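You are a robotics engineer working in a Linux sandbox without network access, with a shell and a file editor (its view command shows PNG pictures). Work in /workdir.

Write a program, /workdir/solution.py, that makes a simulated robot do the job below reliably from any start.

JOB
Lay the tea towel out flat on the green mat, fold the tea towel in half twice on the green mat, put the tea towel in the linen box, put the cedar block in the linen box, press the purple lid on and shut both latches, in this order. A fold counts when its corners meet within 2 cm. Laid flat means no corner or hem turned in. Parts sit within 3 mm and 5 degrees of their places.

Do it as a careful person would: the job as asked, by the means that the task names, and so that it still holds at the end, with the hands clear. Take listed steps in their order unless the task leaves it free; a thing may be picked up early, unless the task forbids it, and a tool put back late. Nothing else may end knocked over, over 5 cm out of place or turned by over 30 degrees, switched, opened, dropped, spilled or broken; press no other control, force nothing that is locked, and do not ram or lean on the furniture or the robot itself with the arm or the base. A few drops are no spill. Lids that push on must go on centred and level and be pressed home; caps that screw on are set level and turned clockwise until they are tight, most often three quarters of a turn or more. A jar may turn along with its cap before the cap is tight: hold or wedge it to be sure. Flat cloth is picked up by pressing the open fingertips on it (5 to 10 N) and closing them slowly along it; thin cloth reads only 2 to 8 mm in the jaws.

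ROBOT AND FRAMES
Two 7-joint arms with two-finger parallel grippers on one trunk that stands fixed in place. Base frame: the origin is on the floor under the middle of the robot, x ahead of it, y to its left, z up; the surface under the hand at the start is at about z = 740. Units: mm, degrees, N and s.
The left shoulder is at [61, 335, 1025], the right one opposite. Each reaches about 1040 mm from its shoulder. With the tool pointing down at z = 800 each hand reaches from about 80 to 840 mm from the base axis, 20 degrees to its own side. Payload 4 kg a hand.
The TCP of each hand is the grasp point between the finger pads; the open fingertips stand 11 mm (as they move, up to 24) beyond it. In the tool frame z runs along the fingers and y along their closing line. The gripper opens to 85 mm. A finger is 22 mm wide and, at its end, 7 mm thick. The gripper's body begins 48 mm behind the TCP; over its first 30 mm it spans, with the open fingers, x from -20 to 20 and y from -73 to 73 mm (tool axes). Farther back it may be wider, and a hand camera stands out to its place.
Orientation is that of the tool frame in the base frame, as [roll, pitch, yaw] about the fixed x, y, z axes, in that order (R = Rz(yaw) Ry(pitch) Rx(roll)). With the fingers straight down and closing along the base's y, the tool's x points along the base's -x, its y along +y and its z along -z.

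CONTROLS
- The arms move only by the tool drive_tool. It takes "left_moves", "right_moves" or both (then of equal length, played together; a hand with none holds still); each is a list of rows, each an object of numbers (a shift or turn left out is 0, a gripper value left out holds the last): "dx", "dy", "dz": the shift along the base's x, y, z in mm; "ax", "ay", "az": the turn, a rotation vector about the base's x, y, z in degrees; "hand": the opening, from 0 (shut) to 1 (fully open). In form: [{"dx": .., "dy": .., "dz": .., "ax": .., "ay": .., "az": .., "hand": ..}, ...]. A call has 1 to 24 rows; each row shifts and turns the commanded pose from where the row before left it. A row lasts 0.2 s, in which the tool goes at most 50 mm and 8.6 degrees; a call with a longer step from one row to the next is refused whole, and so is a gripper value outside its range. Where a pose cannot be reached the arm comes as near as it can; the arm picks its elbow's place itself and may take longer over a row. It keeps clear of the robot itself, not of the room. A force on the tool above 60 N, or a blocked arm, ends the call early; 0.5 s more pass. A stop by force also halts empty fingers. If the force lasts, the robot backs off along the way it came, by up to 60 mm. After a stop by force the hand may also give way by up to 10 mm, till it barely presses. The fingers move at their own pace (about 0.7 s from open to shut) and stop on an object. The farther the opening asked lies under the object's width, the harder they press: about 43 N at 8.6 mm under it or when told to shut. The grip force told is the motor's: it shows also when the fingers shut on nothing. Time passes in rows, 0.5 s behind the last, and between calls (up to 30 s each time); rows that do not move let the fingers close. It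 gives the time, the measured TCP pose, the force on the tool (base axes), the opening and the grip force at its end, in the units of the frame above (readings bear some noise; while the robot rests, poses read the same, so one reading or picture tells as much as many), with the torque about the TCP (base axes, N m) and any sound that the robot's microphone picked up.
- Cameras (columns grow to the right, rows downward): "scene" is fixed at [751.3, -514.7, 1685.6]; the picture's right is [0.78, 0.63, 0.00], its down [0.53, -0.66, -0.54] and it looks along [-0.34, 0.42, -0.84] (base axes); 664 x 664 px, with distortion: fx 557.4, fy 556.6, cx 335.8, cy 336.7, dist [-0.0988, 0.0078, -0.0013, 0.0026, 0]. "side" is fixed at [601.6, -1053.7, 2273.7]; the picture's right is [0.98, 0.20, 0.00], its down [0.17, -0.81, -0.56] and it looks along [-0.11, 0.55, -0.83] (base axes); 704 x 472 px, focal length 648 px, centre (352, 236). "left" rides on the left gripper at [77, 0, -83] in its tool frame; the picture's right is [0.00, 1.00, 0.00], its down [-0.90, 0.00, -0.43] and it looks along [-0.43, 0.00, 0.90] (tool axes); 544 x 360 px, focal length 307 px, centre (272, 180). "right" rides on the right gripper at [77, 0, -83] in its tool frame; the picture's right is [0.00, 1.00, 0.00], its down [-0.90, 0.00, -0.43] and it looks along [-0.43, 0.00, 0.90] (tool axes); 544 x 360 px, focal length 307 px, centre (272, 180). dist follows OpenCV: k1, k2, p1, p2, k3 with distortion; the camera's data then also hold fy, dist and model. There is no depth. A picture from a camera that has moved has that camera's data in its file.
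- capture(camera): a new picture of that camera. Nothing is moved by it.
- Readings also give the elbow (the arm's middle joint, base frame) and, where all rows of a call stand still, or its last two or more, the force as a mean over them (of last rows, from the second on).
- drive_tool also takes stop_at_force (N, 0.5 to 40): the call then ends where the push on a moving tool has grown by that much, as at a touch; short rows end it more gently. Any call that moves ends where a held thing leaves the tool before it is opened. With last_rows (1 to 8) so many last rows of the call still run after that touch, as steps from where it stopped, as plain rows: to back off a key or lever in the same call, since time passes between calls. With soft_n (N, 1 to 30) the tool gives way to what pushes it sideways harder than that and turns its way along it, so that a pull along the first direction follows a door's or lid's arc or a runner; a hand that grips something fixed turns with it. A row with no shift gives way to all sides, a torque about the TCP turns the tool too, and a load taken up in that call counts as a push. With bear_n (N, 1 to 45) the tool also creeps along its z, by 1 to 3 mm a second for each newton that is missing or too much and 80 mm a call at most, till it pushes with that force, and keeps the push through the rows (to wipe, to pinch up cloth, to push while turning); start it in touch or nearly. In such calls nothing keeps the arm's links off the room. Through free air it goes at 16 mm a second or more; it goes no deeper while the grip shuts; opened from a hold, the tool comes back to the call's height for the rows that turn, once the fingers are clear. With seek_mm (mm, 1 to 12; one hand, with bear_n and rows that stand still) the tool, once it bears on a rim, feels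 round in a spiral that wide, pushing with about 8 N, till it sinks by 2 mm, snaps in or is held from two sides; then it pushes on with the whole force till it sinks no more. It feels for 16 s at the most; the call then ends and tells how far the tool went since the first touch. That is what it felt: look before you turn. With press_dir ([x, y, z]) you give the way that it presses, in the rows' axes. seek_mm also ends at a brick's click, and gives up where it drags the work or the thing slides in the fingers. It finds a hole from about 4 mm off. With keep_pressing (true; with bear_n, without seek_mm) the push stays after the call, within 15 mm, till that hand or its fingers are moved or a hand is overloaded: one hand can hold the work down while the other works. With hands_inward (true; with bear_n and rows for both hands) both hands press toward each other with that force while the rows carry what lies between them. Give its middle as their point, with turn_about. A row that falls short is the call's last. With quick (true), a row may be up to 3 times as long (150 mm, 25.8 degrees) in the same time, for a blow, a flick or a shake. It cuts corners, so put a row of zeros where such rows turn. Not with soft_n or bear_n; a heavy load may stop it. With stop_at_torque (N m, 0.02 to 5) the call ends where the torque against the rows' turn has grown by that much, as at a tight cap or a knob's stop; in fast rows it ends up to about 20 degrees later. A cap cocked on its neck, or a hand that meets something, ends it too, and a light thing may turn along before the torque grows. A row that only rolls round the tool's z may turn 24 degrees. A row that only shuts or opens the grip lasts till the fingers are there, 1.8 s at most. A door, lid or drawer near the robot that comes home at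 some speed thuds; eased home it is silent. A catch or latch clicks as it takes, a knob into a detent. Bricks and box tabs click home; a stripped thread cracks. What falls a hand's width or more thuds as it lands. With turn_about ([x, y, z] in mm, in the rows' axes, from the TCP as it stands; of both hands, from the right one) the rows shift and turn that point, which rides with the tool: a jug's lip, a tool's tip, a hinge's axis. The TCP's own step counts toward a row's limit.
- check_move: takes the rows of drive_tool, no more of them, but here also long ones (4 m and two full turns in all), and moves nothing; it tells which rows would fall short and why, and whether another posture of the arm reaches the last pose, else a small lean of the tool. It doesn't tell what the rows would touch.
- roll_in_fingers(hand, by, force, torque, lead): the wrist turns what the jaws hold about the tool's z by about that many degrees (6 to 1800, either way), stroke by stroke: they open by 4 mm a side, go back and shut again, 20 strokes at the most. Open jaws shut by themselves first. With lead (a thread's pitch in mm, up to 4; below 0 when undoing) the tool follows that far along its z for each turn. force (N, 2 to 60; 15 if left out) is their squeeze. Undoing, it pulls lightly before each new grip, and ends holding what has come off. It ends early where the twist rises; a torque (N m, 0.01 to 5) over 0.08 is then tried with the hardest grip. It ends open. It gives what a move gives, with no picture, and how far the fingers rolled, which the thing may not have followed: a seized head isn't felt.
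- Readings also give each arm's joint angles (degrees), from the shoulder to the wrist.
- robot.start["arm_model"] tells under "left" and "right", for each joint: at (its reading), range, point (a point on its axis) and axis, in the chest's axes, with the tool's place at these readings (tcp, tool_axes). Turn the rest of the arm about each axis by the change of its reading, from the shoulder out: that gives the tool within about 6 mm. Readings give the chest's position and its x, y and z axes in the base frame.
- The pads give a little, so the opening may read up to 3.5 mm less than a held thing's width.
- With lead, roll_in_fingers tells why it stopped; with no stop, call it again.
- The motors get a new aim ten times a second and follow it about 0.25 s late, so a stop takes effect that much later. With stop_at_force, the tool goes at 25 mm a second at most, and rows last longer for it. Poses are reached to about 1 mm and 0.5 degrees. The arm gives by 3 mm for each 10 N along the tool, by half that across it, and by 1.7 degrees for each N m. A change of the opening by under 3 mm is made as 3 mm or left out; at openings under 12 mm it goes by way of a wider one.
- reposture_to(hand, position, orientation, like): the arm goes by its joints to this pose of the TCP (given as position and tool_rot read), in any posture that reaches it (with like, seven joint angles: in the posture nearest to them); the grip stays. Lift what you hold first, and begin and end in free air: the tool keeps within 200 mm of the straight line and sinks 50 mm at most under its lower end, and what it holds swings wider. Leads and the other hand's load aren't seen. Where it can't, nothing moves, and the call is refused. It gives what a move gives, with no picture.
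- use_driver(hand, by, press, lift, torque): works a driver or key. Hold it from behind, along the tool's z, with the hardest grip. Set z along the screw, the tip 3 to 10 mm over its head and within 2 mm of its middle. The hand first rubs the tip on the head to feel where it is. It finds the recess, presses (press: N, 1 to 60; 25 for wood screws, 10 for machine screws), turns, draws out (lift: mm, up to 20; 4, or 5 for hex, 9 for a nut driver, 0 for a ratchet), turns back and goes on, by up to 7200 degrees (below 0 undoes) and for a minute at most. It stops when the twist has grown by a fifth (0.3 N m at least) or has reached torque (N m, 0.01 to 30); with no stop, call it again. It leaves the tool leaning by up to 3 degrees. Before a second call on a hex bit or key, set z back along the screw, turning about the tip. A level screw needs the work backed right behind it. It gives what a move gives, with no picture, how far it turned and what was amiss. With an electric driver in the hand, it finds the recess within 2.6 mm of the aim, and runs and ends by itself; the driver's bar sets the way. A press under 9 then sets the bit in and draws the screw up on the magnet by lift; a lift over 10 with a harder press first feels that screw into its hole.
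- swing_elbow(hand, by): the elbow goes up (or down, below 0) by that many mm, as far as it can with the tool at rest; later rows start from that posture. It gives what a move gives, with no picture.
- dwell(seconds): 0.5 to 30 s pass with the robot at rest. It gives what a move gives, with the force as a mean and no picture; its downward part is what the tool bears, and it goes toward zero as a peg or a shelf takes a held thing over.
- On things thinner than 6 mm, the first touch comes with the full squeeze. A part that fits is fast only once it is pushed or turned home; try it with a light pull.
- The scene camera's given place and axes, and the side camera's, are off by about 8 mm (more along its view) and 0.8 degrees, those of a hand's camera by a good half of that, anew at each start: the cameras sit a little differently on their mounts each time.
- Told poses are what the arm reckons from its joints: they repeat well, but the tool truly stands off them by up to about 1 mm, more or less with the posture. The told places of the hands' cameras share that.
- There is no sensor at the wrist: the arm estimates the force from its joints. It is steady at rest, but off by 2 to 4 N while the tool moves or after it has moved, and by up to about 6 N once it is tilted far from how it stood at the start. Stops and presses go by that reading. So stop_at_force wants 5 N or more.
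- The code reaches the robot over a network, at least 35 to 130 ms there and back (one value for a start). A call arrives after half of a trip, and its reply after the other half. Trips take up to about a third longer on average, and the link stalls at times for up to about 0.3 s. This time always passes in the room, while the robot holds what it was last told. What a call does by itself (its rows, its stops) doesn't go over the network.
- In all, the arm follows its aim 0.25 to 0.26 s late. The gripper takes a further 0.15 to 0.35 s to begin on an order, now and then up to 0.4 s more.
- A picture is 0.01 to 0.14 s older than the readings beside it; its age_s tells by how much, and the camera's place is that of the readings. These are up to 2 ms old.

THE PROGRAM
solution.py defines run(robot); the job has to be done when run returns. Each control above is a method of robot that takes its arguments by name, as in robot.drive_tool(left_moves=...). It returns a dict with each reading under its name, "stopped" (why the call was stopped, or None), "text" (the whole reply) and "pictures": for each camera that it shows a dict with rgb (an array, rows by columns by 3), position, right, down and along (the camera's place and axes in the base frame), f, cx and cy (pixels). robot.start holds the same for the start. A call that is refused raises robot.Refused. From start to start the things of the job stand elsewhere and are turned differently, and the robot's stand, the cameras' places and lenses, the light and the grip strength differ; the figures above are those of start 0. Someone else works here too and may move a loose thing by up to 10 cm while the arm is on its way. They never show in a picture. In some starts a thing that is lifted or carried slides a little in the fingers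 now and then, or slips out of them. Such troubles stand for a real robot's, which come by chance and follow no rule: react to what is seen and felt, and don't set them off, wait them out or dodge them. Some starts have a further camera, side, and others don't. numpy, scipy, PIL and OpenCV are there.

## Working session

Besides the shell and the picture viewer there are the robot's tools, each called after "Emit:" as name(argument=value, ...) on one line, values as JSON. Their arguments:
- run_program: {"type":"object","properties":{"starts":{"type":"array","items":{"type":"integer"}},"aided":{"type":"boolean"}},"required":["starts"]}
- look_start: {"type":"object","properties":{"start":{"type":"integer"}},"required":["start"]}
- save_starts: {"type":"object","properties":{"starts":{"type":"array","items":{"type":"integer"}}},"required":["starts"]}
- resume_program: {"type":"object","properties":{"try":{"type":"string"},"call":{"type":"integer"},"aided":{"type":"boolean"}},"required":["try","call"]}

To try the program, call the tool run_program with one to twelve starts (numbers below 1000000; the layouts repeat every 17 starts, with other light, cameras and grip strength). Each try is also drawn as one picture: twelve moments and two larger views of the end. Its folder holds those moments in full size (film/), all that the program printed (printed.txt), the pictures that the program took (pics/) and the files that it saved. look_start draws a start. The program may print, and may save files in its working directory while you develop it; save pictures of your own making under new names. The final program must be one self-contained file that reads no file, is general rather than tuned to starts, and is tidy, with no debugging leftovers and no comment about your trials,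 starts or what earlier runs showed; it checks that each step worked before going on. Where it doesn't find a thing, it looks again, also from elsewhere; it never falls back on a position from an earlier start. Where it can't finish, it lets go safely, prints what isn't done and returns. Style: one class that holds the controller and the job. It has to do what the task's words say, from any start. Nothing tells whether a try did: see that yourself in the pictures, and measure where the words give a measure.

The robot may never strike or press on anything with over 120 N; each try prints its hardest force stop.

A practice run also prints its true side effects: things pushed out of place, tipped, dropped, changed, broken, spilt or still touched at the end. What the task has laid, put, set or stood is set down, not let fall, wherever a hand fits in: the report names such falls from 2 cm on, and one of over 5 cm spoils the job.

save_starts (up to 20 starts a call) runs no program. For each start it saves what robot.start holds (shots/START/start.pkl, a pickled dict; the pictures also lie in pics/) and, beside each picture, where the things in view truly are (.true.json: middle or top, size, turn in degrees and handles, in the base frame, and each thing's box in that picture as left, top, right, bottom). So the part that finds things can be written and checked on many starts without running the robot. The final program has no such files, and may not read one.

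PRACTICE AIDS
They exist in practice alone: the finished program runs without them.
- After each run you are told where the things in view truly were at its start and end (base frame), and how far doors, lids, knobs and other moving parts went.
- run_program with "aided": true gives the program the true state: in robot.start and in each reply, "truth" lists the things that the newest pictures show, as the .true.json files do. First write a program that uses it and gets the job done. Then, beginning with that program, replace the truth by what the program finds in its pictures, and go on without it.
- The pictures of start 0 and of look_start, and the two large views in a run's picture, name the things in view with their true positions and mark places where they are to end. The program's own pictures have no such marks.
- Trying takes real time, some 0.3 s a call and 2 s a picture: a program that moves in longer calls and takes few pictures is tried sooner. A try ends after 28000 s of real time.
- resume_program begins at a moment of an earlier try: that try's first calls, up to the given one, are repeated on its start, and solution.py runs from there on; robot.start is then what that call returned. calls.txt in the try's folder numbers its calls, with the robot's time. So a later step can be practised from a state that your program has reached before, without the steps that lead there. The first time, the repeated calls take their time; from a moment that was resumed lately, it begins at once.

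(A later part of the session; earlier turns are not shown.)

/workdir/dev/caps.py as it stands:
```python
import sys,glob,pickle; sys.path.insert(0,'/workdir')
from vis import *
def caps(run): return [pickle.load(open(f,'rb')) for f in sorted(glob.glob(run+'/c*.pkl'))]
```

```bash
cd /workdir && cat src/30_mat.py src/40_towelsee.py dev/devjob.py dev/e45.py dev/e48.py dev/e50_.py dev/lib11.py
```

```text
    # ---------------------------------------------------------------- the mat, and the cameras' mounts

    def on_mat(self, x, y, z=0.0):
        """The place that lies at x, y from the mat's middle, along its sides, and z over it."""
        return np.r_[self.mat[:2] + turn2(self.mat[2]) @ [x, y], MAT_Z + z]

    def mat_coordinates(self, xy):
        return (np.asarray(xy)[..., :2] - self.mat[:2]) @ turn2(self.mat[2])

    def spot_mat(self, pictures):
        xy = self.grid((500, 0), (400, 600), 4)
        green = np.zeros(xy.shape[:2], bool)
        for picture in pictures:
            tone, seen = self.sample(picture, xy, MAT_Z)
            green |= self.shows('mat', tone) & seen
        for blob in self.blobs(green)[:1]:
            middle, angle, size = self.rectangle(xy[blob])
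            if np.all(np.abs(size[::-1] - MAT_SIZE) < 60):
                return np.r_[middle, wrap(angle - 90, 180)]
        return None

    def find_mat(self):
        pictures = [self.develop(camera, picture) for camera, picture in self.robot.start['pictures'].items()]
        self.mat = self.spot_mat(pictures)
        self.first_pictures = pictures
        for hand in SIDE:
            if self.now[hand + '_joint angles'][6] < 0:
                self.unwind(hand, self.aim(hand, [400, SIDE[hand] * 430, TABLE_Z + 270], SIDE[hand] * 180))
        for x in (420, 320, 540):
            if self.mat is None:
                self.travel({hand: self.view_pose(hand, [x, side * 220, MAT_Z], 440, 180) for hand, side in SIDE.items()})
                self.mat = self.spot_mat([self.shoot(hand) for hand in SIDE])
        if self.mat is None:
            raise Unfinished('the green mat was not found')

    def calibrate(self):
        """Looks at the mat's edges from several sides and fits its place and the errors of both camera mounts."""
        pictures = []
        for x, y, height, yaw, tilt in ((50, 210, 330, 30, 25), (0, 190, 300, 95, 0), (0, 240, 420, 180, 0),
                                        (0, 170, 260, 250, 25)):
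            self.travel({hand: self.view_pose(hand, self.on_mat(x, side * y), height, side * yaw, tilt)
                         for hand, side in SIDE.items()}, opening=0)
            pictures += [self.shoot(hand) for hand in SIDE]
        for reach in (30, 8, 4):
            self.fit_mat(pictures, reach)
        for hand in SIDE:
            ring = self.mat_edge(12)[0][None]
            samples = [self.sample(picture, ring, TABLE_Z) for picture in pictures if picture['camera'] == hand]
            self.white[hand] = self.white[hand] + np.median(np.vstack([tone[seen] for tone, seen in samples]), 0)

    def mat_edge(self, outside=0.0):
        """Points round the mat, their outward normals, and the same normals in the mat's axes."""
        points, normals = [], []
        for normal in np.array([[1, 0], [-1, 0], [0, 1], [0, -1]]):
            across = np.abs(normal[::-1])
            for place in np.arange(12 - across @ self.mat_size / 2, across @ self.mat_size / 2 - 12, 10):
                points.append(normal * (self.mat_size / 2 + outside) + across * place)
                normals.append(normal)
        turn = turn2(self.mat[2]).T
        return self.mat[:2] + np.array(points) @ turn, np.array(normals) @ turn, np.array(normals)

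    def fit_mat(self, pictures, reach):
        points, normals, sides = self.mat_edge()
        edges = [(picture, *self.edge_pixels(picture, points, normals, MAT_Z, 1, (0.27, 0), reach))
                 for picture in pictures]
        edges = [edge for edge in edges if len(edge[2])]
        if sum(len(kept) for _, _, kept in edges) < 100:
            raise Unfinished("the mat's edges do not show")

        def misses(guess):
            self.mat, self.mat_size = guess[:3], guess[3:5]
            self.mount_error = dict(zip(SIDE, guess[5:].reshape(2, 6)))
            off = [((self.mat_coordinates(self.on_plane(picture, pixels, MAT_Z)) - sides[kept] * self.mat_size / 2)
                    * sides[kept]).sum(1) for picture, pixels, kept in edges]
            return np.concatenate(off + [self.mat_size - MAT_SIZE, guess[5:] * np.tile(np.repeat([0.3, 3], 3), 2)])

        first = np.r_[self.mat, self.mat_size, *(self.mount_error.get(hand, np.zeros(6)) for hand in SIDE)]
        self.misfit = misses(least_squares(misses, first, loss='soft_l1', x_scale='jac').x)

    # ---------------------------------------------------------------- seeing the towel

    def over_mat(self, xy, margin=0.0):
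        return np.all(np.abs(self.mat_coordinates(xy)) < self.mat_size / 2 - margin, axis=-1)

    def see_towel(self, picture, middle, half, z=MAT_Z + 2):
        """The towel in a picture, as a dict of its maps, outline, area, tips and bare corners; None if it isn't there."""
        xy = self.grid(middle, half)
        tone, seen = self.sample(picture, xy, z)
        stripe = self.shows('stripe', tone) & seen
        pale = np.abs(tone[..., 1] + 0.015) < 0.135
        cloth = np.where(self.over_mat(xy, 4), pale, self.shows('linen', cv2.GaussianBlur(tone, (0, 0), 1.2)) | stripe) & seen
        cloth = cv2.morphologyEx(cloth.astype(np.uint8), cv2.MORPH_CLOSE, cv2.getStructuringElement(cv2.MORPH_ELLIPSE, (9, 9)))
        parts = [part for part in self.blobs(cloth) if part.sum() > 3000 and (part & stripe).sum() > 150]
        if not parts:
            return None
        cloth = ndimage.binary_fill_holes(parts[0])
        outline = max(cv2.findContours(cloth.astype(np.uint8), cv2.RETR_EXTERNAL, cv2.CHAIN_APPROX_NONE)[0], key=len)[:, 0, ::-1]
        seen[[0, -1]] = seen[:, [0, -1]] = False
        to_stripe = ndimage.distance_transform_edt(~ndimage.binary_opening(stripe & cloth, np.ones((2, 2))))
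        towel = dict(xy=xy, tone=tone, cloth=cloth, area=float(cloth.sum()), middle=xy[cloth].mean(0), outline=xy[tuple(outline.T)],
                     to_stripe=to_stripe[tuple(outline.T)], hidden=ndimage.distance_transform_edt(seen)[tuple(outline.T)] < 4)
        towel['tips'] = self.tips(towel)
        towel['corners'] = self.see_corners(picture, middle, half, z)
        return towel

    def tips(self, towel):
        """The sharp points of the outline, best first. Each has its place, the way into the cloth
        and a score that is high where it looks like a corner: white, at a hem's width from the stripes."""
        line = ndimage.gaussian_filter1d(towel['outline'], 1.5, axis=0, mode='wrap')
        run = np.r_[0, np.cumsum(np.linalg.norm(np.diff(line, axis=0, append=line[:1]), axis=1))]

        def along(distance):
            return np.column_stack([np.interp(run[:-1] + distance, run[:-1], line[:, k], period=run[-1]) for k in (0, 1)])

        ahead, behind = along(24) - line, along(-24) - line
        turning = np.sign(np.sum(line[:, 0] * np.roll(line[:, 1], -1) - line[:, 1] * np.roll(line[:, 0], -1)))
        angle = np.degrees(turning * (np.arctan2(*behind.T[::-1]) - np.arctan2(*ahead.T[::-1]))) % 360
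        sharpest = (angle == ndimage.minimum_filter1d(angle, 31, mode='wrap')) & (angle < 135) & ~towel['hidden']
        found = []
        for k in np.flatnonzero(sharpest):
            score = np.interp(angle[k], (100, 140), (1, 0)) * np.interp(towel['to_stripe'][k], (5, 20, 33, 50), (0.3, 1, 1, 0.1))
            found.append(dict(place=line[k], inward=unit(unit(ahead[k]) + unit(behind[k])), score=score))
        return sorted(found, key=lambda tip: -tip['score'])

    def see_corners(self, picture, middle, half, z):
        """The corners that lie flat and bare, best first. Each has its place, the ways of its long and its short
        edge, and a score. They are told by their pattern: a square of linen, and the stripes that end beside it."""
        xy = self.grid(middle, half)
        tone, seen = self.sample(picture, xy, z)
        warm, green = tone[..., 0], tone[..., 1]
        to_stripe = ndimage.distance_transform_edt(~ndimage.binary_opening(self.shows('stripe', tone) & seen, np.ones((2, 2))))
        maps = np.dstack([np.clip(warm, -0.04, 0.13), np.clip((-warm - np.abs(green)) / 0.45, 0, 1), seen])
        maps = cv2.GaussianBlur(maps.astype(np.float32), (0, 0), 1.3)

        def match(places, angle, turn):
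            def mean(longs, shorts):
                offsets = np.array([toward(angle) * u + toward(angle + turn) * v for u in longs for v in shorts])
                at = (places[:, None] + offsets - xy[0, 0])[..., ::-1].astype(np.float32)
                return cv2.remap(maps, at, None, cv2.INTER_LINEAR).mean(1).T

            hem, bars = (4, 10, 16, 22), (29, 41, 45, 49)
            strips = np.array([[mean([depth], hem), mean(hem, [depth])] for depth in (11, 3, -3, -11)])
            steps = (strips[:2, :, 0].min(0) - strips[2:, :, 0].max(0)) * (strips[2, :, 2] > 0.9)
            stripes = mean(bars, (5, 11, 17))[1] - mean(bars[:3], [-8])[1] - 2 * mean((8, 19), (5, 17))[1]
            return (8 * steps.min(0) + 2 * steps.mean(0)) * np.maximum(stripes, 0) / (1 + self.over_mat(places, -5))

        def best_fits(places, angles, turns):
            ways = list(itertools.product(angles, turns))
            scores = np.array([match(places, *way) for way in ways])
            return scores.max(0), [ways[k] for k in scores.argmax(0)]

        places, found = xy[::3, ::3][np.abs(to_stripe[::3, ::3] - 28) < 10], []
        if len(places):
            scores, ways = best_fits(places, range(0, 360, 10), (90, -90))
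            while scores.max() > 0.12 and len(found) < 5:
                k = scores.argmax()
                near = self.grid(places[k], (3, 3), 0.5).reshape(-1, 2)
                fine, fine_ways = best_fits(near, ways[k][0] + np.arange(-8, 9, 2), ways[k][1:])
                angle, turn = fine_ways[fine.argmax()]
                found.append(dict(place=near[fine.argmax()], long=toward(angle), short=toward(angle + turn), score=fine.max()))
                scores[np.linalg.norm(places - places[k], axis=1) < 25] = 0
        return sorted((corner for corner in found if corner['score'] > 0.2), key=lambda corner: -corner['score'])

    def middle_line(self, towel, near, angle, reach=120):
        """A point on the thin line that runs through `near` or close by, and the line's heading."""
        warm = np.clip(towel['tone'][..., 0], -0.4, 0.2)
        depth = ((cv2.GaussianBlur(warm, (0, 0), 4) - warm) * ndimage.binary_erosion(towel['cloth'], iterations=6)).astype(np.float32)

        def strength(shift, turn):
            points = near + np.array([[x, shift] for x in range(-reach, reach + 1, 3)]) @ turn2(angle + turn).T
            return ndimage.map_coordinates(depth, (points - towel['xy'][0, 0]).T, order=1).sum()

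        shift, turn = max(itertools.product(np.arange(-15, 15.1, 0.5), np.arange(-8, 8.1, 0.5)), key=lambda fit: strength(*fit))
        return near + toward(angle + turn + 90) * shift, angle + turn

    @staticmethod
    def cloth_ends(towel, point, angle):
        """Where a line through the point leaves the cloth, backward and forward."""
        points = point + np.arange(-300, 300, 0.5)[:, None] * toward(angle)
        inside = points[ndimage.map_coordinates(towel['cloth'].astype(float), (points - towel['xy'][0, 0]).T, order=1) > 0.5]
        return inside[[0, -1]] if len(inside) else np.array([point, point])

    def spot_towel(self, picture, near=None):
        """The middle of the blue stripes that lie between pale cloth, or None."""
        xy = self.grid(self.mat[:2] + [150, 0], (380, 520), 2) if near is None else self.grid(near[:2], (220, 220), 2)
        tone, seen = self.sample(picture, xy, TABLE_Z + 20)
        pale = (np.abs(tone[..., 0]) < 0.2) & (np.abs(tone[..., 1]) < 0.08) & (tone[..., 2] > -1) & seen
        between = ndimage.binary_closing(pale, np.ones((5, 5)), iterations=6)
        stripes = self.shows('stripe', tone) & between
        votes = cv2.GaussianBlur(stripes.astype(np.float32), (0, 0), 35)
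        if votes.max() < 0.012:
            return None
        points = xy[stripes & (np.linalg.norm(xy - xy[np.unravel_index(votes.argmax(), votes.shape)], axis=-1) < 210)]
        return np.percentile(points, [5, 95], axis=0).mean(0)


import time, pickle
class Dev(Job):
    def __init__(s, robot):
        s.logf = open('log.txt', 'w', buffering=1); s.t0 = time.time(); s.n = 0; s.truth = {}
        for t in robot.start.get('truth') or []: s.truth[t['name'] + ('_top' if 'top' in t else '')] = t
        if 'arm_model' not in robot.start:
            robot.start['arm_model'] = {h: {'point': [0, [61, 335 * k, 0]]} for h, k in SIDE.items()}
        super().__init__(robot)
    def restore(s, st):
        s.white = {k: np.array(v) for k, v in st['white'].items()}; s.mount_error = {k: np.array(v) for k, v in st['mount_error'].items()}
        s.mat = np.array(st['mat']); s.mat_size = np.array(st['mat_size'])
    def resume(s):
        st = STS[min(STS, key=lambda t: abs(t - s.now['time_s']))]; s.restore(st); s.say('resumed', st['name']); return st['name']
    def say(s, *a):
        f = lambda x: np.round(x, 1).tolist() if isinstance(x, (np.ndarray, float)) else x
        print(f"[{s.now['time_s']:.0f}s {time.time()-s.t0:.0f}r]", *map(f, a), file=s.logf)
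    def trace(s, tag, hands=('left', 'right')):
        L = s.now
        s.say(tag, *[f"{h[0].upper()} {np.round(s.pose(h)).astype(int).tolist()} z={L[h+'_position'][2]} F={L[h+'_ft_force']} w={L[h+'_gripper_width']} g={L[h+'_gripper_force']:.0f} j={[int(v) for v in L[h+'_joint angles']]}".replace(', ', ',') for h in hands], (L['stopped'] or '')[8:40])
    def drive(s, rows, **o):
        ok = super().drive(rows, **o)
        t = s.now['text'].split('time_s')[0].strip()
        if (t or not ok) and 'as much as was asked' not in (s.now['stopped'] or ''): s.say('NOTE', (t or s.now['stopped'])[:260].replace('\n', ' | '))
        for k in s.now:
            if 'sound' in k or 'heard' in k or 'micro' in k: s.say('SOUND', k, s.now[k])
        return ok
    def move(s, ways, *a, **o):
        ok = super().move(ways, *a, **o)
        if not ok and not s.now['stopped']:
            for h, w in ways.items():
                e = s.pose(h) - np.atleast_2d(w)[-1]
                if norm(e[:3]) > 10 or norm(e[3:]) > 5: s.say('SHORT', h, np.atleast_2d(w)[-1], 'err', e, [int(v) for v in s.now[h + '_joint angles']], s.pose(h))
            s.say('TEXT', [l[:200] for l in s.now['text'].split(chr(10)) if not l.startswith(('left_', 'right_', 'time_s', 'chest', 'truth'))][:3])
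        return ok
    def shoot(s, cam, tag=''):
        rep = s.robot.capture(camera=cam); p = rep['pictures'][cam]
        for t in rep.get('truth') or []: s.truth[t['name'] + ('_top' if 'top' in t else '')] = t
        s.n += 1
        tag = tag or sys._getframe(1).f_code.co_name
        t = [t for t in rep.get('truth') or [] if t['name'] == 'tea towel']
        s.say('cap', s.n, cam, tag, *([str(np.array(t[0]['own_corners'], int).tolist()).replace(' ', ''), t[0]['lies_open'], t[0]['top_z']] if t and tag != 'calibrate' else []))
        q = s.develop(cam, p)
        if cam in SIDE: s.last_picture = q
        pickle.dump(dict(p, truth=rep.get('truth'), tag=tag, cam=cam, last={k: v for k, v in s.now.items() if k not in ('pictures', 'text', 'truth')},
                         white=s.white, mount_error=s.mount_error, mat=s.mat, mat_size=s.mat_size, box=getattr(s, 'box', None)), open(f'c{s.n:03d}.pkl', 'wb'))
        return q
    def tl(s, cam='scene', tag='x'):
        s.shoot(cam, tag); T = s.truth
        if T: s.say(tag, 'lid', T['linen box lid']['centre'], T['linen box lid']['yaw'], T['linen box lid']['tilt'], 'box', T['linen box']['centre'], T['linen box']['yaw'], 'latches', T['linen box right latch']['now'], T['linen box left latch']['now'])
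    def peek(s, tag): s.shoot('scene', tag)
import sys
def spread_of(s):
    c = np.array(s.truth['tea towel']['own_corners']); d = np.linalg.norm(c[:, None] - c, axis=2)
    return np.r_[d[0, 1], d[3, 2], d[0, 3], d[1, 2], d.max()]
def run(robot):
    s = Dev(robot); s.attempts = 24; s.limit = 480; s.variant = int(robot.start['left_position'][0] * 10)
    try:
        s.find_mat(); s.calibrate(); f = s.spread_towel()
        ok = s.fold_ends(f); s.say('STEP F1', ok)
        if not ok: s.put_down()
        t = s.look_at_mat(); s.say('RES1', spread_of(s), *s.rectangle(t['outline']), t['area'])
        if not ok: return
        ok = s.fold_sides(t); s.say('STEP F2', ok)
        if not ok: s.put_down()
        box = s.find_box()
        t = s.look_at_mat(); s.say('RES2', spread_of(s), *s.rectangle(t['outline']), t['area'])
        if not ok: return
        ok = s.pack_towel(t, box); s.say('STEP IN', ok, s.variant % 2)
        if not ok: s.put_down()
        s.look_at('right', box, 330, -90); s.say('RES3', spread_of(s))
        if ok and s.now['time_s'] < 470:
            s.pack_block(); s.look_at('right', box, 330, -90); s.say('RES4', spread_of(s))
            s.shut_latches(s.put_lid_on()); s.go({}); s.tl()
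    except Exception:
        import traceback; s.say(traceback.format_exc()[-600:])
def C(s): return np.array(s.truth['tea towel']['own_corners'])[:, :2]
def spread_of(s):
    c = C(s); d = np.linalg.norm(c[:, None] - c, axis=2)
    return np.r_[d[0, 1], d[3, 2], d[0, 3], d[1, 2], d.max()]
def run(robot):
    s = Dev(robot); s.resume()
    try:
        t = s.see_towel(s.shoot('left'), s.mat[:2], (230, 290))
        ok = s.fold_sides(t); s.say('STEP F2', ok)
        t = s.look_at_mat(); s.say('RES2', spread_of(s), *s.rectangle(t['outline']), t['area'])
        box = np.r_[s.on_mat(35, -348)[:2], 0]
        ok = s.pack_towel(t, box); s.say('STEP IN', ok)
        s.look_at('right', box, 330, -90); s.say('RES3', spread_of(s))
    except Exception:
        import traceback; s.say(traceback.format_exc()[-600:])
def hem(s, outward, height):
    s.grip(SIDE, 60); s.peek('open')
    s.lift(SIDE, 35, step=20); s.peek('sprung')
    base = {h: s.pose(h) for h in SIDE}
    at = lambda d, z: {h: shifted(p, *outward * d, MAT_Z + z + 24 - p[2]) for h, p in base.items()}
    s.move(at(3, 45), opening=0, settle=3)
    s.move(at(3, 10), step=10); s.peek('behind')
    s.move(at(25, 9), step=5); s.peek('ironed')
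    s.press(SIDE, 8, 8); s.trace('pressed'); s.peek('pressed')
    s.lift(SIDE, 25, step=10); s.peek('off')
    s.move({hand: s.above(hand, s.pose(hand), 90) for hand in SIDE}, step=30)
def pack2(s, towel, box):
    origin = s.take_side(towel, 1, 46, 3)
    if origin is None: return False
    yaws, span = {hand: s.pose(hand)[3] for hand in SIDE}, s.span(); s.shoot('left', 'swept'); s.shoot('right', 'swept')
    L = 98
    arc = lambda a: (L * math.cos(math.radians(a)), 9 + L * math.sin(math.radians(a)))
    s.carry(yaws, (0, span), [(arc(a)[0] - 69, 0, arc(a)[1]) for a in (10, 35, 60, 85)] + [(-50, 0, 150)], step=20, origin=origin); s.peek('up'); s.trace('up')
    for turn in (22, 45, 68, 90):
        turned = dict(left=90 + s.mat[2] + turn, right=-270 + s.mat[2] + turn)
        s.carry(turned, toward(90 + turn) * span, [(-100 + 1.4 * turn, -turn * 1.3, 150 + turn / 2.5)])
    s.carry(turned, (-span, 0), [(0, 150, 186), (0, 66, 186)], step=20, origin=box); s.peek('over'); s.trace('over')
    s.carry(turned, (-span, 0), [(0, 69 - arc(a)[0], arc(a)[1] + 1) for a in (85, 68, 50, 30, 14, 3)], step=15, origin=box)
    s.trace('in'); s.peek('in')
    s.grip(SIDE, 56); s.peek('open'); s.lift(SIDE, 40, step=15)
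    s.move({hand: s.above(hand, s.pose(hand), 70) for hand in SIDE}, step=30)
    return True
def run(robot):
    s = Dev(robot); s.resume(); s.unfold_hem = lambda o, h: hem(s, o, h)
    try:
        t = s.see_towel(s.shoot('left'), s.mat[:2], (230, 290))
        ok = s.fold_sides(t); s.say('STEP F2', ok)
        t = s.look_at_mat(); s.say('RES2', spread_of(s), *s.rectangle(t['outline']), t['area'])
        box = np.r_[s.on_mat(35, -348)[:2], 0]
        s.say(pack2(s, t, box))
        s.look_at('right', box, 330, -90); s.say('RES3', spread_of(s))
    except Exception:
        import traceback; s.say(traceback.format_exc()[-600:])
def C(s): return np.array(s.truth['tea towel']['own_corners'])[:, :2]
def spread_of(s):
    c = C(s); d = np.linalg.norm(c[:, None] - c, axis=2)
    return np.r_[d[0, 1], d[3, 2], d[0, 3], d[1, 2], d.max()]
```

```bash
cd /workdir && cat src/60_things.py src/70_pack.py src/75_lid.py
```

```text
    # ---------------------------------------------------------------- seeing the box, the lid and the block

    def patches(self, picture, kind, z, near=None, half=230):
        """The patches of a colour on a level plane, round a place or all over the table, largest first.
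        Each has its points, its area, its rectangle, and the tones that lie round it."""
        pitch = 2.0 if near is None else 0.5 if half < 120 else 1.0
        xy = self.grid((580, 0), (440, 720), pitch) if near is None else self.grid(near[:2], (half, half), pitch)
        tone, seen = self.sample(picture, xy, z)
        found = []
        for blob in self.blobs(self.shows(kind, tone) & seen, 3 if near is None else 5):
            gap = cv2.distanceTransform((~blob).astype(np.uint8), cv2.DIST_L2, 3) * pitch
            middle, angle, size = self.rectangle(xy[blob])
            found.append(dict(points=xy[blob], area=blob.sum() * pitch ** 2, middle=middle, angle=angle, size=size,
                              around=tone[(gap > 5) & (gap < 18) & seen], whole=seen[gap < 3].all()))
        return [patch for patch in found if len(patch['around'])]

    def see_block(self, picture, near=None, half=230, z=TABLE_Z):
        """The block's x, y and heading, or None."""
        for patch in self.patches(picture, 'cedar', z + BLOCK_SIZE[2] * 0.6, near, half):
            warm = np.mean(patch['around'][:, 0] > 0.3)
            if patch['whole'] and 36 < patch['size'][0] < 76 and 800 < patch['area'] < 3300 and warm < 0.06:
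                return np.r_[patch['middle'], patch['angle']]
        return None

    def see_lid(self, picture, near=None, half=260):
        """The lid's x, y and heading, roughly and from its outline, or None."""
        for patch in self.patches(picture, 'lid', TABLE_Z + 30, near, half):
            if np.all(np.abs(patch['size'] / LID_SIZE - 1.1) < 0.35) and patch['area'] > 35000:
                return np.r_[patch['middle'], patch['angle']]
        return None

    def lid_outline(self, picture, near):
        """The rays to the edge of the lid-coloured patch that lies at a place."""
        tone = cv2.GaussianBlur(picture['tone'], (0, 0), 1) - self.white[picture['camera']]
        mask = self.shows('lid', tone)
        middle = self.project(picture, np.r_[near[:2], TABLE_Z + 40])[0]
        blobs = [blob for blob in self.blobs(mask & (picture['free'] > 0)) if blob.sum() > 8000]
        if not blobs:
            return np.zeros((0, 3))
        blob = min(blobs, key=lambda blob: norm(np.argwhere(blob).mean(0)[::-1] - middle))
        edge = max(cv2.findContours(blob.astype(np.uint8), cv2.RETR_EXTERNAL, cv2.CHAIN_APPROX_NONE)[0], key=len)[::3, 0]
        clear = cv2.erode(picture['free'] * ~self.shows('purple', tone), np.ones((9, 9), np.uint8), borderValue=0)
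        return self.rays(picture, edge[clear[edge[:, 1], edge[:, 0]] > 0])

    def fit_lid(self, pictures, near):
        """The lid's pose, at the middle of its handle's top, fitted to its outline in pictures from two places."""
        views = [(self.camera_frame(picture)[0], self.lid_outline(picture, near)) for picture in pictures]

        def misses(lid):
            axes, off = tool_axes(lid[3], lid[4:]), []
            for place, rays in views:
                start, ways = (place - lid[:3]) @ axes, rays @ axes
                over = np.array([np.abs(start[:2] + ways[:, :2] * (depth - start[2]) / ways[:, 2:])
                                 for depth in (4, HANDLE_HEIGHT)]) - np.array(LID_SIZE) / 2 + LID_ROUNDING
                outside = np.linalg.norm(np.maximum(over, 0), axis=2) + np.minimum(over.max(2), 0) - LID_ROUNDING
                off.append(outside.min(0))
            return np.concatenate(off)

        if min(len(rays) for _, rays in views) < 60:
            return None
        lid = np.r_[near[:2], TABLE_Z + 40, near[2], 0, 0]
        for scale in (10, 3, 1):
            lid = least_squares(misses, lid, loss='cauchy', f_scale=scale, x_scale='jac').x
        return lid if np.median(np.abs(misses(lid))) < 3 and norm(lid[4:]) < 40 else None

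    def see_handle(self, picture, lid):
        """The lid's pose set right, in its own plane, by where its darker handle shows; None if that doesn't."""
        xy, normal = self.grid(lid[:2], (90, 90), 0.5), tool_axes(lid[3], lid[4:])[:, 2]
        z = lid[2] - (xy - lid[:2]) @ normal[:2] / normal[2]
        tone, seen = self.sample(picture, xy, z)
        mask = self.shows('lid', tone) & seen
        if mask.sum() < 20000:
            return None
        green = cv2.GaussianBlur(tone[..., 1], (0, 0), 1)
        pale, deep = np.percentile(green[mask], [65, 6])
        for blob in self.blobs(mask & (green < pale + 0.45 * min(deep - pale, -0.15)), 7)[:1]:
            middle, _, size = self.rectangle(xy[blob])
            if np.all(np.abs(size - HANDLE_SIZE) < (16, 9)):
                turn = wrap(heading(np.linalg.eigh(np.cov(xy[blob].T))[1][:, 1]) - lid[3], 180)
                return lid + np.r_[middle - lid[:2], (lid[:2] - middle) @ normal[:2] / normal[2], turn, 0, 0]
        return None

    def see_box(self, picture, near=None, half=230):
        """The box's x, y and heading, from its two open latches, or None."""
        latches = [patch for patch in self.patches(picture, 'purple', LATCH_Z, near, half)
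                   if 65 < patch['size'][0] < 118 and patch['size'][1] < 55]
        for one, two in itertools.combinations(latches, 2):
            line = one['middle'] - two['middle']
            across = all(abs(wrap(latch['angle'] - heading(line), 180)) > 65 for latch in (one, two))
            if not across or abs(norm(line) - 2 * LATCH_REACH + 28) > 30:
                continue
            ends = []
            for latch, way in ((one, unit(line)), (two, -unit(line))):
                out, aside = (latch['points'] @ turn2(heading(way))).T
                edge = np.percentile(out, 98)
                ends.append(turn2(heading(way)) @ [edge, np.percentile(aside[out > edge - 14], [3, 97]).mean()])
            return np.r_[np.mean(ends, 0), wrap(heading(ends[0] - ends[1]), 180)]
        return None

    def look_at(self, hand, place, height, yaw=None):
        """Takes a picture of a place from above, or from as near to that as the hand reaches."""
        yaw = self.bearing(hand, place) + 180 if yaw is None else yaw
        for lower, tilt in ((0, 0), (0, -10), (40, -15), (80, -25), (0, 15), (0, 30), (0, 0)):
            pose = self.view_pose(hand, np.r_[place[:2], TABLE_Z], height - lower, yaw, tilt)
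            if self.reaches(hand, pose[:3], pose[4:]):
                break
        self.go({hand: pose}, opening={hand: 0})
        return self.shoot(hand)

    def guesses(self, name, see):
        """Where to look for a thing: where it was last seen, where the fixed cameras show it, and then everywhere."""
        if name in self.places:
            yield self.places[name]
        yield from [place for place in map(see, self.first_pictures) if place is not None][:1]
        self.go({})
        for camera in set(self.robot.start['pictures']) - set(SIDE):
            place = see(self.shoot(camera))
            if place is not None:
                yield place
        for y, x in itertools.product((350, 0, -350), (420, 700)):
            place = see(self.look_at(self.nearer_hand((x, y)), (x, y), 450))
            if place is not None:
                yield place

    def find(self, name, see, height, yaw=None):
        """Finds a thing and measures its place with a hand's camera."""
        for guess in self.guesses(name, see):
            hand = self.nearer_hand(guess)
            picture = self.look_at(hand, guess, height, yaw and yaw * SIDE[hand])
            place = see(picture, guess)
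            if place is None and (guess := see(picture)) is not None:
                place = see(self.look_at(hand, guess, height, yaw and yaw * SIDE[hand]), guess)
            if place is not None:
                self.places[name] = place
                return place
        raise Unfinished(f'the {name} was not found')
    # ---------------------------------------------------------------- the block

    def find_box(self):
        return self.find('box', self.see_box, 370, 90)

    def plan_block(self, block, box):
        """The hand, its poses for taking the block and for setting it down, and the width that it grips.
        Both poses lean alike, across the closing line, so the block comes down as flat as it lay."""
        for slope, hand in itertools.product(range(0, 42, 3), SIDE):
            for turn, width in ((0, BLOCK_SIZE[1]), (180, BLOCK_SIZE[1]), (90, BLOCK_SIZE[0]), (270, BLOCK_SIZE[0])):
                height = 3 + 11 * math.sin(math.radians(slope))
                poses = [self.at_tip(hand, np.r_[xy, z + height], way + 180, toward(way) * slope, width) for xy, z, way in
                         ((block[:2], TABLE_Z, block[2] + turn), (box[:2], TABLE_Z + 4, self.bearing(hand, box)))]
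                if abs(self.winding(hand, block, poses[0][3])) < 100 and all(
                        self.reaches(hand, pose[:3] + [0, 0, dz], pose[4:]) for pose in poses for dz in (0, 110)):
                    return hand, *poses, width
        raise Unfinished('the block is out of reach')

    def take_block(self, box):
        """Picks the block up; returns the plan for it, or None if it is not in the hand."""
        block = self.find('block', self.see_block, 330)
        for _ in range(3):
            hand, take, put, width = self.plan_block(block, box)
            self.go({hand: shifted(take, dz=110)}, opening={hand: width + 32})
            self.travel({hand: self.backed(take, 45)})
            seen = self.see_block(self.shoot(hand), block, 70)
            if seen is None:
                return None
            moved, block = norm(seen[:2] - block[:2]) + abs(wrap(seen[2] - block[2], 180)) / 2, seen
            if moved < 8:
                break
        self.move({hand: take}, step=20)
        self.grip([hand], 0)
        self.lift([hand], 25, step=20)
        self.trace('block', [hand])
        if abs(self.opening(hand) - width + 2) < 6:
            return hand, put, width
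        self.let_go(hand, width + 32)
        return None

    @staticmethod
    def backed(pose, distance):
        """The pose drawn back along the fingers."""
        return shifted(pose, *(-distance * tool_axes(pose[3], pose[4:])[:, 2]))

    def let_go(self, hand, width):
        """Sets down what the hand holds, opens the hand and lifts it clear."""
        if self.opening(hand) > 1:
            self.lift([hand], TABLE_Z + 20 - self.pose(hand)[2], step=5, stop_at_force=6)
        self.grip([hand], width)
        self.travel({hand: self.level(hand)})

    def block_in_box(self, box):
        picture = self.look_at(self.nearer_hand(box), box, 370, SIDE[self.nearer_hand(box)] * 90)
        return any(patch['area'] > 700 and np.all(np.abs((patch['middle'] - box[:2]) @ turn2(box[2])) < (115, 85))
                   for patch in self.patches(picture, 'cedar', TABLE_Z + 30, box))

    def pack_block(self):
        for _ in range(5):
            box = self.find_box()
            plan = self.take_block(box)
            if plan is None:
                continue
            hand, put, width = plan
            if self.go({hand: shifted(put, dz=110)}, loaded=True) and self.opening(hand) > width / 2:
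                self.move({hand: shifted(put, dz=45)}, step=25)
                self.let_go(hand, width + 14)
            if self.block_in_box(box):
                return
        raise Unfinished('the cedar block is not in the box')

    # ---------------------------------------------------------------- the lid

    def find_lid(self):
        for _ in range(3):
            near = self.find('lid', self.see_lid, 450, 90)
            hand = self.nearer_hand(near)
            lid = self.fit_lid([self.look_at(hand, near[:2] + [x, 0], 450, SIDE[hand] * 90) for x in (-60, 70)], near)
            self.say('lid', lid)
            if lid is not None:
                lid[4:] *= norm(lid[4:]) > 3
                return lid
        raise Unfinished('it does not show how the lid lies')

    def lid_grip(self, hand, lid):
        """The pose of a hand that holds the lid by its handle."""
        yaw = lid[3] + 180 * (abs(self.winding(hand, lid, lid[3])) > 90)
        return self.backed(self.aim(hand, lid[:3], yaw, lid[4:]), finger_length(HANDLE_SIZE[1]) - 3.5)

    def can_hold_lid(self, hand, lid):
        pose = self.lid_grip(hand, lid)
        return all(self.reaches(hand, self.backed(pose, distance)[:3], pose[4:]) for distance in (0, 100))

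    def take_lid(self, hand, lid):
        """Grips the lid's handle after a last look from close by; tells whether it is between the fingers."""
        for _ in range(3):
            self.go({hand: self.backed(self.lid_grip(hand, lid), 100)}, opening={hand: 36})
            seen = self.see_handle(self.shoot(hand), lid)
            self.say('handle', seen, lid)
            if seen is None:
                return False
            moved, lid = norm(seen[:2] - lid[:2]), seen
            if moved < 4:
                break
        pose = self.lid_grip(hand, lid)
        self.move({hand: self.backed(pose, 14)}, step=25)
        self.move({hand: self.backed(pose, -25)}, step=3, stop_at_force=5)
        self.grip([hand], 0)
        self.trace('gripped', [hand])
        return self.holds_lid(hand)

    def holds_lid(self, hand):
        return abs(self.opening(hand) - HANDLE_SIZE[1]) < 5

    def lid_slide(self, hand):
        """How far the held lid sits off the fingers' middle, along the tool's x axis."""
        pose, plane = self.pose(hand), self.grid((60, 0), (32, 30), 0.5)
        points = pose[:3] + np.insert(plane, 2, 20, axis=2) @ tool_axes(pose[3], pose[4:]).T
        green = cv2.GaussianBlur(self.sample(self.shoot(hand), points[..., :2], points[..., 2])[0][..., 1], (0, 0), 1)
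        for blob in self.blobs(green < np.percentile(green, [8, 75]).mean(), 9)[:1]:
            return np.percentile(plane[blob][:, 0], 99) - HANDLE_SIZE[0] / 2
        return 0.0

    def carry_lid(self, hand, goal):
        """Sets the gripped lid down at the goal, a level pose of the lid, allowing for any slide in the fingers.
        Where it stays up on a rim, it is tried a little to each side."""
        start, pose = self.pose(hand), self.lid_grip(hand, goal)
        height = max(start[2] + 18 + 100 * math.sin(math.radians(norm(start[4:]))), pose[2] + 26)
        self.lift([hand], 12, step=6)
        self.move({hand: [np.r_[start[:2], height, start[3:]], np.r_[pose[:2], height, pose[3:]], shifted(pose, dz=22)]}, step=25)
        for offset in ((0, 0), (-3, 0), (3, 0), (0, -3), (0, 3), (-5.5, 0), (5.5, 0)):
            if not self.holds_lid(hand):
                break
            there = shifted(pose, *(toward(pose[3]) * self.lid_slide(hand) + turn2(goal[3]) @ offset))
            self.move({hand: shifted(there, dz=20)})
            self.move({hand: shifted(there, dz=-8)}, step=2, stop_at_force=8)
            self.say('lid down', offset, self.pose(hand)[2] - pose[2])
            if self.pose(hand)[2] < pose[2] + 4.5 or goal[2] < RIM_Z - 10 or offset == (5.5, 0):
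                break
            self.move({hand: shifted(there, dz=20)}, step=8)
        self.grip([hand], 42)
        self.lift([hand], 60)

    def measure_box(self):
        """The box's place as the mean of two opposite views, whose errors cancel."""
        for _ in range(3):
            box = self.find_box()
            hand = self.nearer_hand(box)
            views = [self.see_box(self.look_at(hand, box, 310, SIDE[hand] * yaw), box) for yaw in (90, 270)]
            if all(view is not None for view in views) and norm(views[0][:2] - views[1][:2]) < 6:
                return views[0] + np.r_[views[1][:2] - views[0][:2], wrap(views[1][2] - views[0][2], 180)] / 2
        return box

    def press_lid(self, hand, lid):
        """Presses on the middle of the lid; tells whether that then lies as low as it does when it is home."""
        pose = self.at_tip(hand, lid[:3], self.lid_grip(hand, lid)[3], (0, 0), 0)
        self.go({hand: shifted(pose, dz=60)}, opening={hand: 0})
        self.move({hand: shifted(pose, dz=10)})
        self.drive({hand: [{}] * 12}, bear_n=32, press_dir=[0, 0, -1])
        self.trace('press', [hand])
        height = self.pose(hand)[2] - finger_length(0)
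        self.lift([hand], 80)
        return height < LID_HOME_Z + 5.5

    def put_lid_on(self):
        """Brings the lid on to the box and presses it home. A lid that lies where the hand at the box cannot take it
        level goes on to the mat first."""
        box = self.places['box']
        hand = self.nearer_hand(box)
        for _ in range(16):
            lid = self.find_lid()
            level = norm(lid[4:]) < 3
            on_box = level and lid[2] > RIM_Z - 10 and norm(lid[:2] - box[:2]) < 12
            if on_box and self.press_lid(hand, lid):
                return lid
            if on_box or level and lid[2] < TABLE_Z + 30 and self.can_hold_lid(hand, lid):
                box = self.measure_box()
                carrier, goal = hand, np.r_[box[:2], LID_HOME_Z, box[2], 0, 0]
            else:
                carrier = hand if self.can_hold_lid(hand, lid) else other(hand)
                goal = np.r_[self.on_mat(-10, 10, HANDLE_HEIGHT), self.mat[2], 0, 0]
            if self.take_lid(carrier, lid):
                self.carry_lid(carrier, goal)
                self.places['lid'] = goal[[0, 1, 3]]
            else:
                self.grip([carrier], 42)
        raise Unfinished('the lid is not on the box')

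    # ---------------------------------------------------------------- the latches

    def latch_way(self, hand, place, out):
        """Poses along which the side of the shut fingers comes down beside a latch, lifts it by its tip and swings it
        over the lid."""
        arc = [(190, 130), (190, 19), (178, 19), (178, 34), (176, 45), (171, 54), (164, 61), (157, 65), (151, 66)]
        across = toward(wrap(heading(out), 180) - SIDE[hand] * 90)
        for slope in sorted(range(-45, 46, 3), key=lambda slope: abs(slope - 7)):
            way = [self.at_tip(hand, np.r_[place + out * (reach + 11), TABLE_Z + z], wrap(heading(out), 180) + 180, across * slope, 0)
                   for reach, z in arc]
            if all(self.reaches(hand, pose[:3], pose[4:]) for pose in way):
                return way
        raise Unfinished('a latch is out of reach')

    def see_latch(self, picture, lid, out):
        """How far a latch stands out from the lid's middle, and where along it the fingers have the most room."""
        plane, turn = self.grid((185, 0), (55, 66)), turn2(heading(out))
        tone, _ = self.sample(picture, lid[:2] + plane @ turn.T, LID_HOME_Z + 5)
        reach = max((plane[blob][:, 0].max() for blob in self.blobs(self.shows('purple', tone))[:1]), default=0)
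        tone, _ = self.sample(picture, lid[:2] + plane @ turn.T, TABLE_Z + 32)
        clutter = plane[(tone[..., 0] > 0.4) & (plane[..., 0] > 175) & (plane[..., 0] < 222)][:, 1]
        aside = min((0, -18, 18, -33, 33), key=lambda aside: np.sum(np.abs(clutter - aside) < 32) // 40)
        return reach, lid[:2] + turn @ [0, aside]

    def hold_box(self, hand, lid):
        """Leaves a hand pressing on the lid, so that the light box stays in its place; tells whether it does."""
        tip = np.r_[lid[:2] + turn2(wrap(lid[3], 180)) @ [35, SIDE[hand] * 52], LID_HOME_Z - 3]
        lean = self.least_lean(hand, tip + [0, 0, 90])
        if lean is None:
            raise Unfinished('the box is out of reach')
        pose = self.at_tip(hand, tip, self.bearing(hand, tip) + SIDE[hand] * 315, lean, 0)
        self.go({hand: shifted(pose, dz=60)}, opening=0)
        self.move({hand: shifted(pose, dz=10)})
        self.drive({hand: [{}] * 10}, bear_n=26, press_dir=[0, 0, -1], keep_pressing=True)
        return abs(self.pose(hand)[2] - pose[2]) < 9

    def shut_latch(self, hand, place, out):
        way, inward = self.latch_way(hand, place, out), [*map(float, -out), 0.0]
        self.travel({hand: [self.level(hand), shifted(way[0], dz=50), shifted(way[1], dz=75)]})
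        if self.move({hand: way[1]}, step=5, stop_at_force=8):
            self.move({hand: way[2]}, step=3, stop_at_force=6)
            self.drive({hand: [{}] * 4}, bear_n=6, press_dir=inward)
            rise = [self.row(a, a + (b - a) / 4) for a, b in zip(way[2:], way[3:]) for _ in range(4)]
            self.drive({hand: rise}, bear_n=6, press_dir=inward)
            self.trace('risen', [hand])
            self.drive({hand: [{}] * 6}, bear_n=14, press_dir=inward)
            self.trace('pushed', [hand])
            self.move({hand: shifted(self.pose(hand), *(out * 15), 5)})
        self.travel({hand: self.level(hand)})

    def shut_latches(self, lid):
        hand = self.nearer_hand(lid)
        for _ in range(6):
            picture = self.look_at(hand, lid, 380, SIDE[hand] * 90)
            seen = self.see_handle(picture, np.r_[lid[:2], LID_HOME_Z, lid[3], 0, 0])
            if seen is None:
                lid = self.find_lid()
                continue
            lid = seen
            latches = [(*self.see_latch(picture, lid, out), out) for out in (toward(lid[3]), -toward(lid[3]))]
            self.say('latches', latches[0][0], latches[1][0], latches[0][1] - lid[:2]); self.tl()
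            latches = [latch for latch in latches if latch[0] > LATCH_SHUT]
            if not latches:
                return
            if self.hold_box(other(hand), lid):
                for _, place, out in latches:
                    self.shut_latch(hand, place, out)
            self.lift([other(hand)], 60)
        raise Unfinished('the latches are not both shut')
```

```bash
cd /workdir && cat dev/t_f.py dev/off.py dev/st.py; nproc; ls runs | tail -20; grep -n "def " src_042/54_fold.py 2>/dev/null
```

```text
import sys,re; sys.path.insert(0,'/workdir/dev')
from off import *
# t_f.py RUN starts tags size : captures after STEP FLAT; hand pictures raw, look_at from above (cropped round the towel)
run=sys.argv[1]; starts=[int(v) for v in sys.argv[2].split(',')]; tags=sys.argv[3].split(','); size=int(sys.argv[4]); n=int(sys.argv[5]); ims=[]
after=sys.argv[6] if len(sys.argv)>6 else 'STEP FLAT'
for s in starts:
    r=glob.glob(f'runs/{run}_start{s}')[0]; j=job(s); txt=open(r+'/log.txt').read()
    if after not in txt: continue
    row=[]
    for m in re.finditer(r'cap (\d+) (\w+) (\w+)',txt[txt.index(after):]):
        i=int(m.group(1))
        if m.group(3) not in tags: continue
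        c=pickle.load(open(f'{r}/c{i:03d}.pkl','rb')); p=dev(j,c); T=tr(c,'tea towel'); H=size*3//4
        if c['tag'].startswith('look_at') and T:
            mid=np.array(T['centre'][:2]); half=max(110,np.abs(np.array(T['own_corners'])[:,:2]-mid).max(0)@[0,.75]+15,np.abs(np.array(T['own_corners'])[:,0]-mid[0]).max()+15)
            xy=j.grid(mid,(half,half*4/3),half*2/H); im=draw(j,p,None,747,None,xy).copy()
            for k,q in enumerate(T['own_corners']):
                u=((np.array(q[:2])-xy[0,0])/(half*2/H))[::-1].astype(int); cv2.circle(im,tuple(map(int,u)),2,(255,0,0),-1); cv2.putText(im,str(k),(int(u[0])+3,int(u[1])),0,.35,(255,255,0),1)
        elif c['cam'] in ('scene','side'):
            u,v=project(c,[np.add(T['centre'],[0,0,20]) if T else [j.mat[0],j.mat[1],830]])[0].astype(int); a=np.pad(c['rgb'],((200,200),(200,200),(0,0))); im=a[v+200-81:v+200+81,u+200-108:u+200+108]
        else: im=c['rgb'][:,32:512]
        im=cv2.resize(im,(size,H),interpolation=cv2.INTER_AREA if im.shape[1]>size else cv2.INTER_CUBIC)
        im=np.clip(im*(190/np.percentile(im,92)),0,255).astype(np.uint8); cv2.putText(im,f"{s}:{i} {c['tag']}",(3,14),0,.45,(255,255,0),1); row.append(im)
    if row: ims+=row+[row[0]*0]*(-len(row)%n)
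save('v/a.png',sheet(ims,n))
import sys,glob,pickle,types; sys.path.insert(0,'/workdir'); sys.path.insert(0,'/workdir/dev')
from vis import *
from caps import caps
src=''.join(open(f).read() for f in sorted(glob.glob('/workdir/src/*.py')))
ns={}; exec(compile(src,'sol','exec'),ns); globals().update({k:v for k,v in ns.items() if not k.startswith('__')})
def job(start=0):
    r=types.SimpleNamespace(start=pickle.load(open(f'/workdir/shots/{start%17}/start.pkl','rb')))
    return Job(r)
def dev(j,c):
    j.now=c['last']
    for k in ('white','mount_error','mat','mat_size'):
        if c.get(k) is not None and len(c[k]): setattr(j,k,dict(c[k]) if isinstance(c[k],dict) else c[k])
    return j.develop(c['cam'],c)
def tr(c,name,top=False):
    for t in c.get('truth') or []:
        if t['name']==name and ('top' in t)==top: return t
def draw(j,p,t,z,truth=None,xy=None,label=''):
    xy=t['xy'] if t else xy
    uv=j.project(p,np.dstack([xy,np.full(xy.shape[:2],z)])).reshape(xy.shape).astype(np.float32)
    im=cv2.remap(p['rgb'],uv,None,cv2.INTER_LINEAR)
    o=xy[0,0]
    P=lambda q:(int(round(q[1]-o[1])),int(round(q[0]-o[0])))
    if t:
        for q,h in zip(t['outline'],t['hidden']): im[P(q)[::-1]]=(255,0,255) if h else (255,140,0)
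        for k in t['tips']:
            if k['score']>.15:
                cv2.line(im,P(k['place']),P(k['place']+k['inward']*20),(255,0,0),1)
                cv2.putText(im,f"{k['score']:.1f}",P(k['place']-k['inward']*14+[4,-10]),0,.4,(255,255,0),1)
        for k in t.get('corners',[]):
            cv2.line(im,P(k['place']),P(k['place']+k['long']*45),(255,0,255),1); cv2.line(im,P(k['place']),P(k['place']+k['short']*22),(0,255,0),1)
            cv2.putText(im,f"{k['score']:.2f}",P(k['place']+(k['long']+k['short'])*14+[4,-10]),0,.4,(255,60,60),1)
    if truth:
        for i,q in enumerate(truth['own_corners']):
            cv2.circle(im,P(q),3,(0,255,255),1); cv2.putText(im,str(i),P(np.add(q[:2],[-3,3])),0,.4,(0,200,255),1)
    cv2.putText(im,label,(3,14),0,.5,(255,255,0),1)
    return im
STS={291.1: {'white': {'scene': [-0.04100000113248825, 0.03200000151991844, 4.919000148773193], 'right': [-0.03400000184774399, 0.03200000151991844, 5.178999900817871], 'left': [0.032999999821186066, 0.01600000075995922, 5.241000175476074], 'side': [0.004999999888241291, 0.03099999949336052, 4.701000213623047]}, 'mount_error': {'left': [3.456, -3.425, -5.627, -0.275, 0.4, -0.306], 'right': [0.043, -0.096, -1.762, 0.054, 0.491, 0.213]}, 'mat': [440.713, 29.982, 0.188], 'mat_size': [317.958, 449.602], 'name': '043_start35:23'}}
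2
043_start35
043_start36
043_start37
043_start38
043_start39
043_start40
043_start41
043_start42
043_start43
043_start44
043_start45
044_start35
045_start35
046_start35
047_start35
048_start35
049_start35
050_start35
051_start35
052_start35
```

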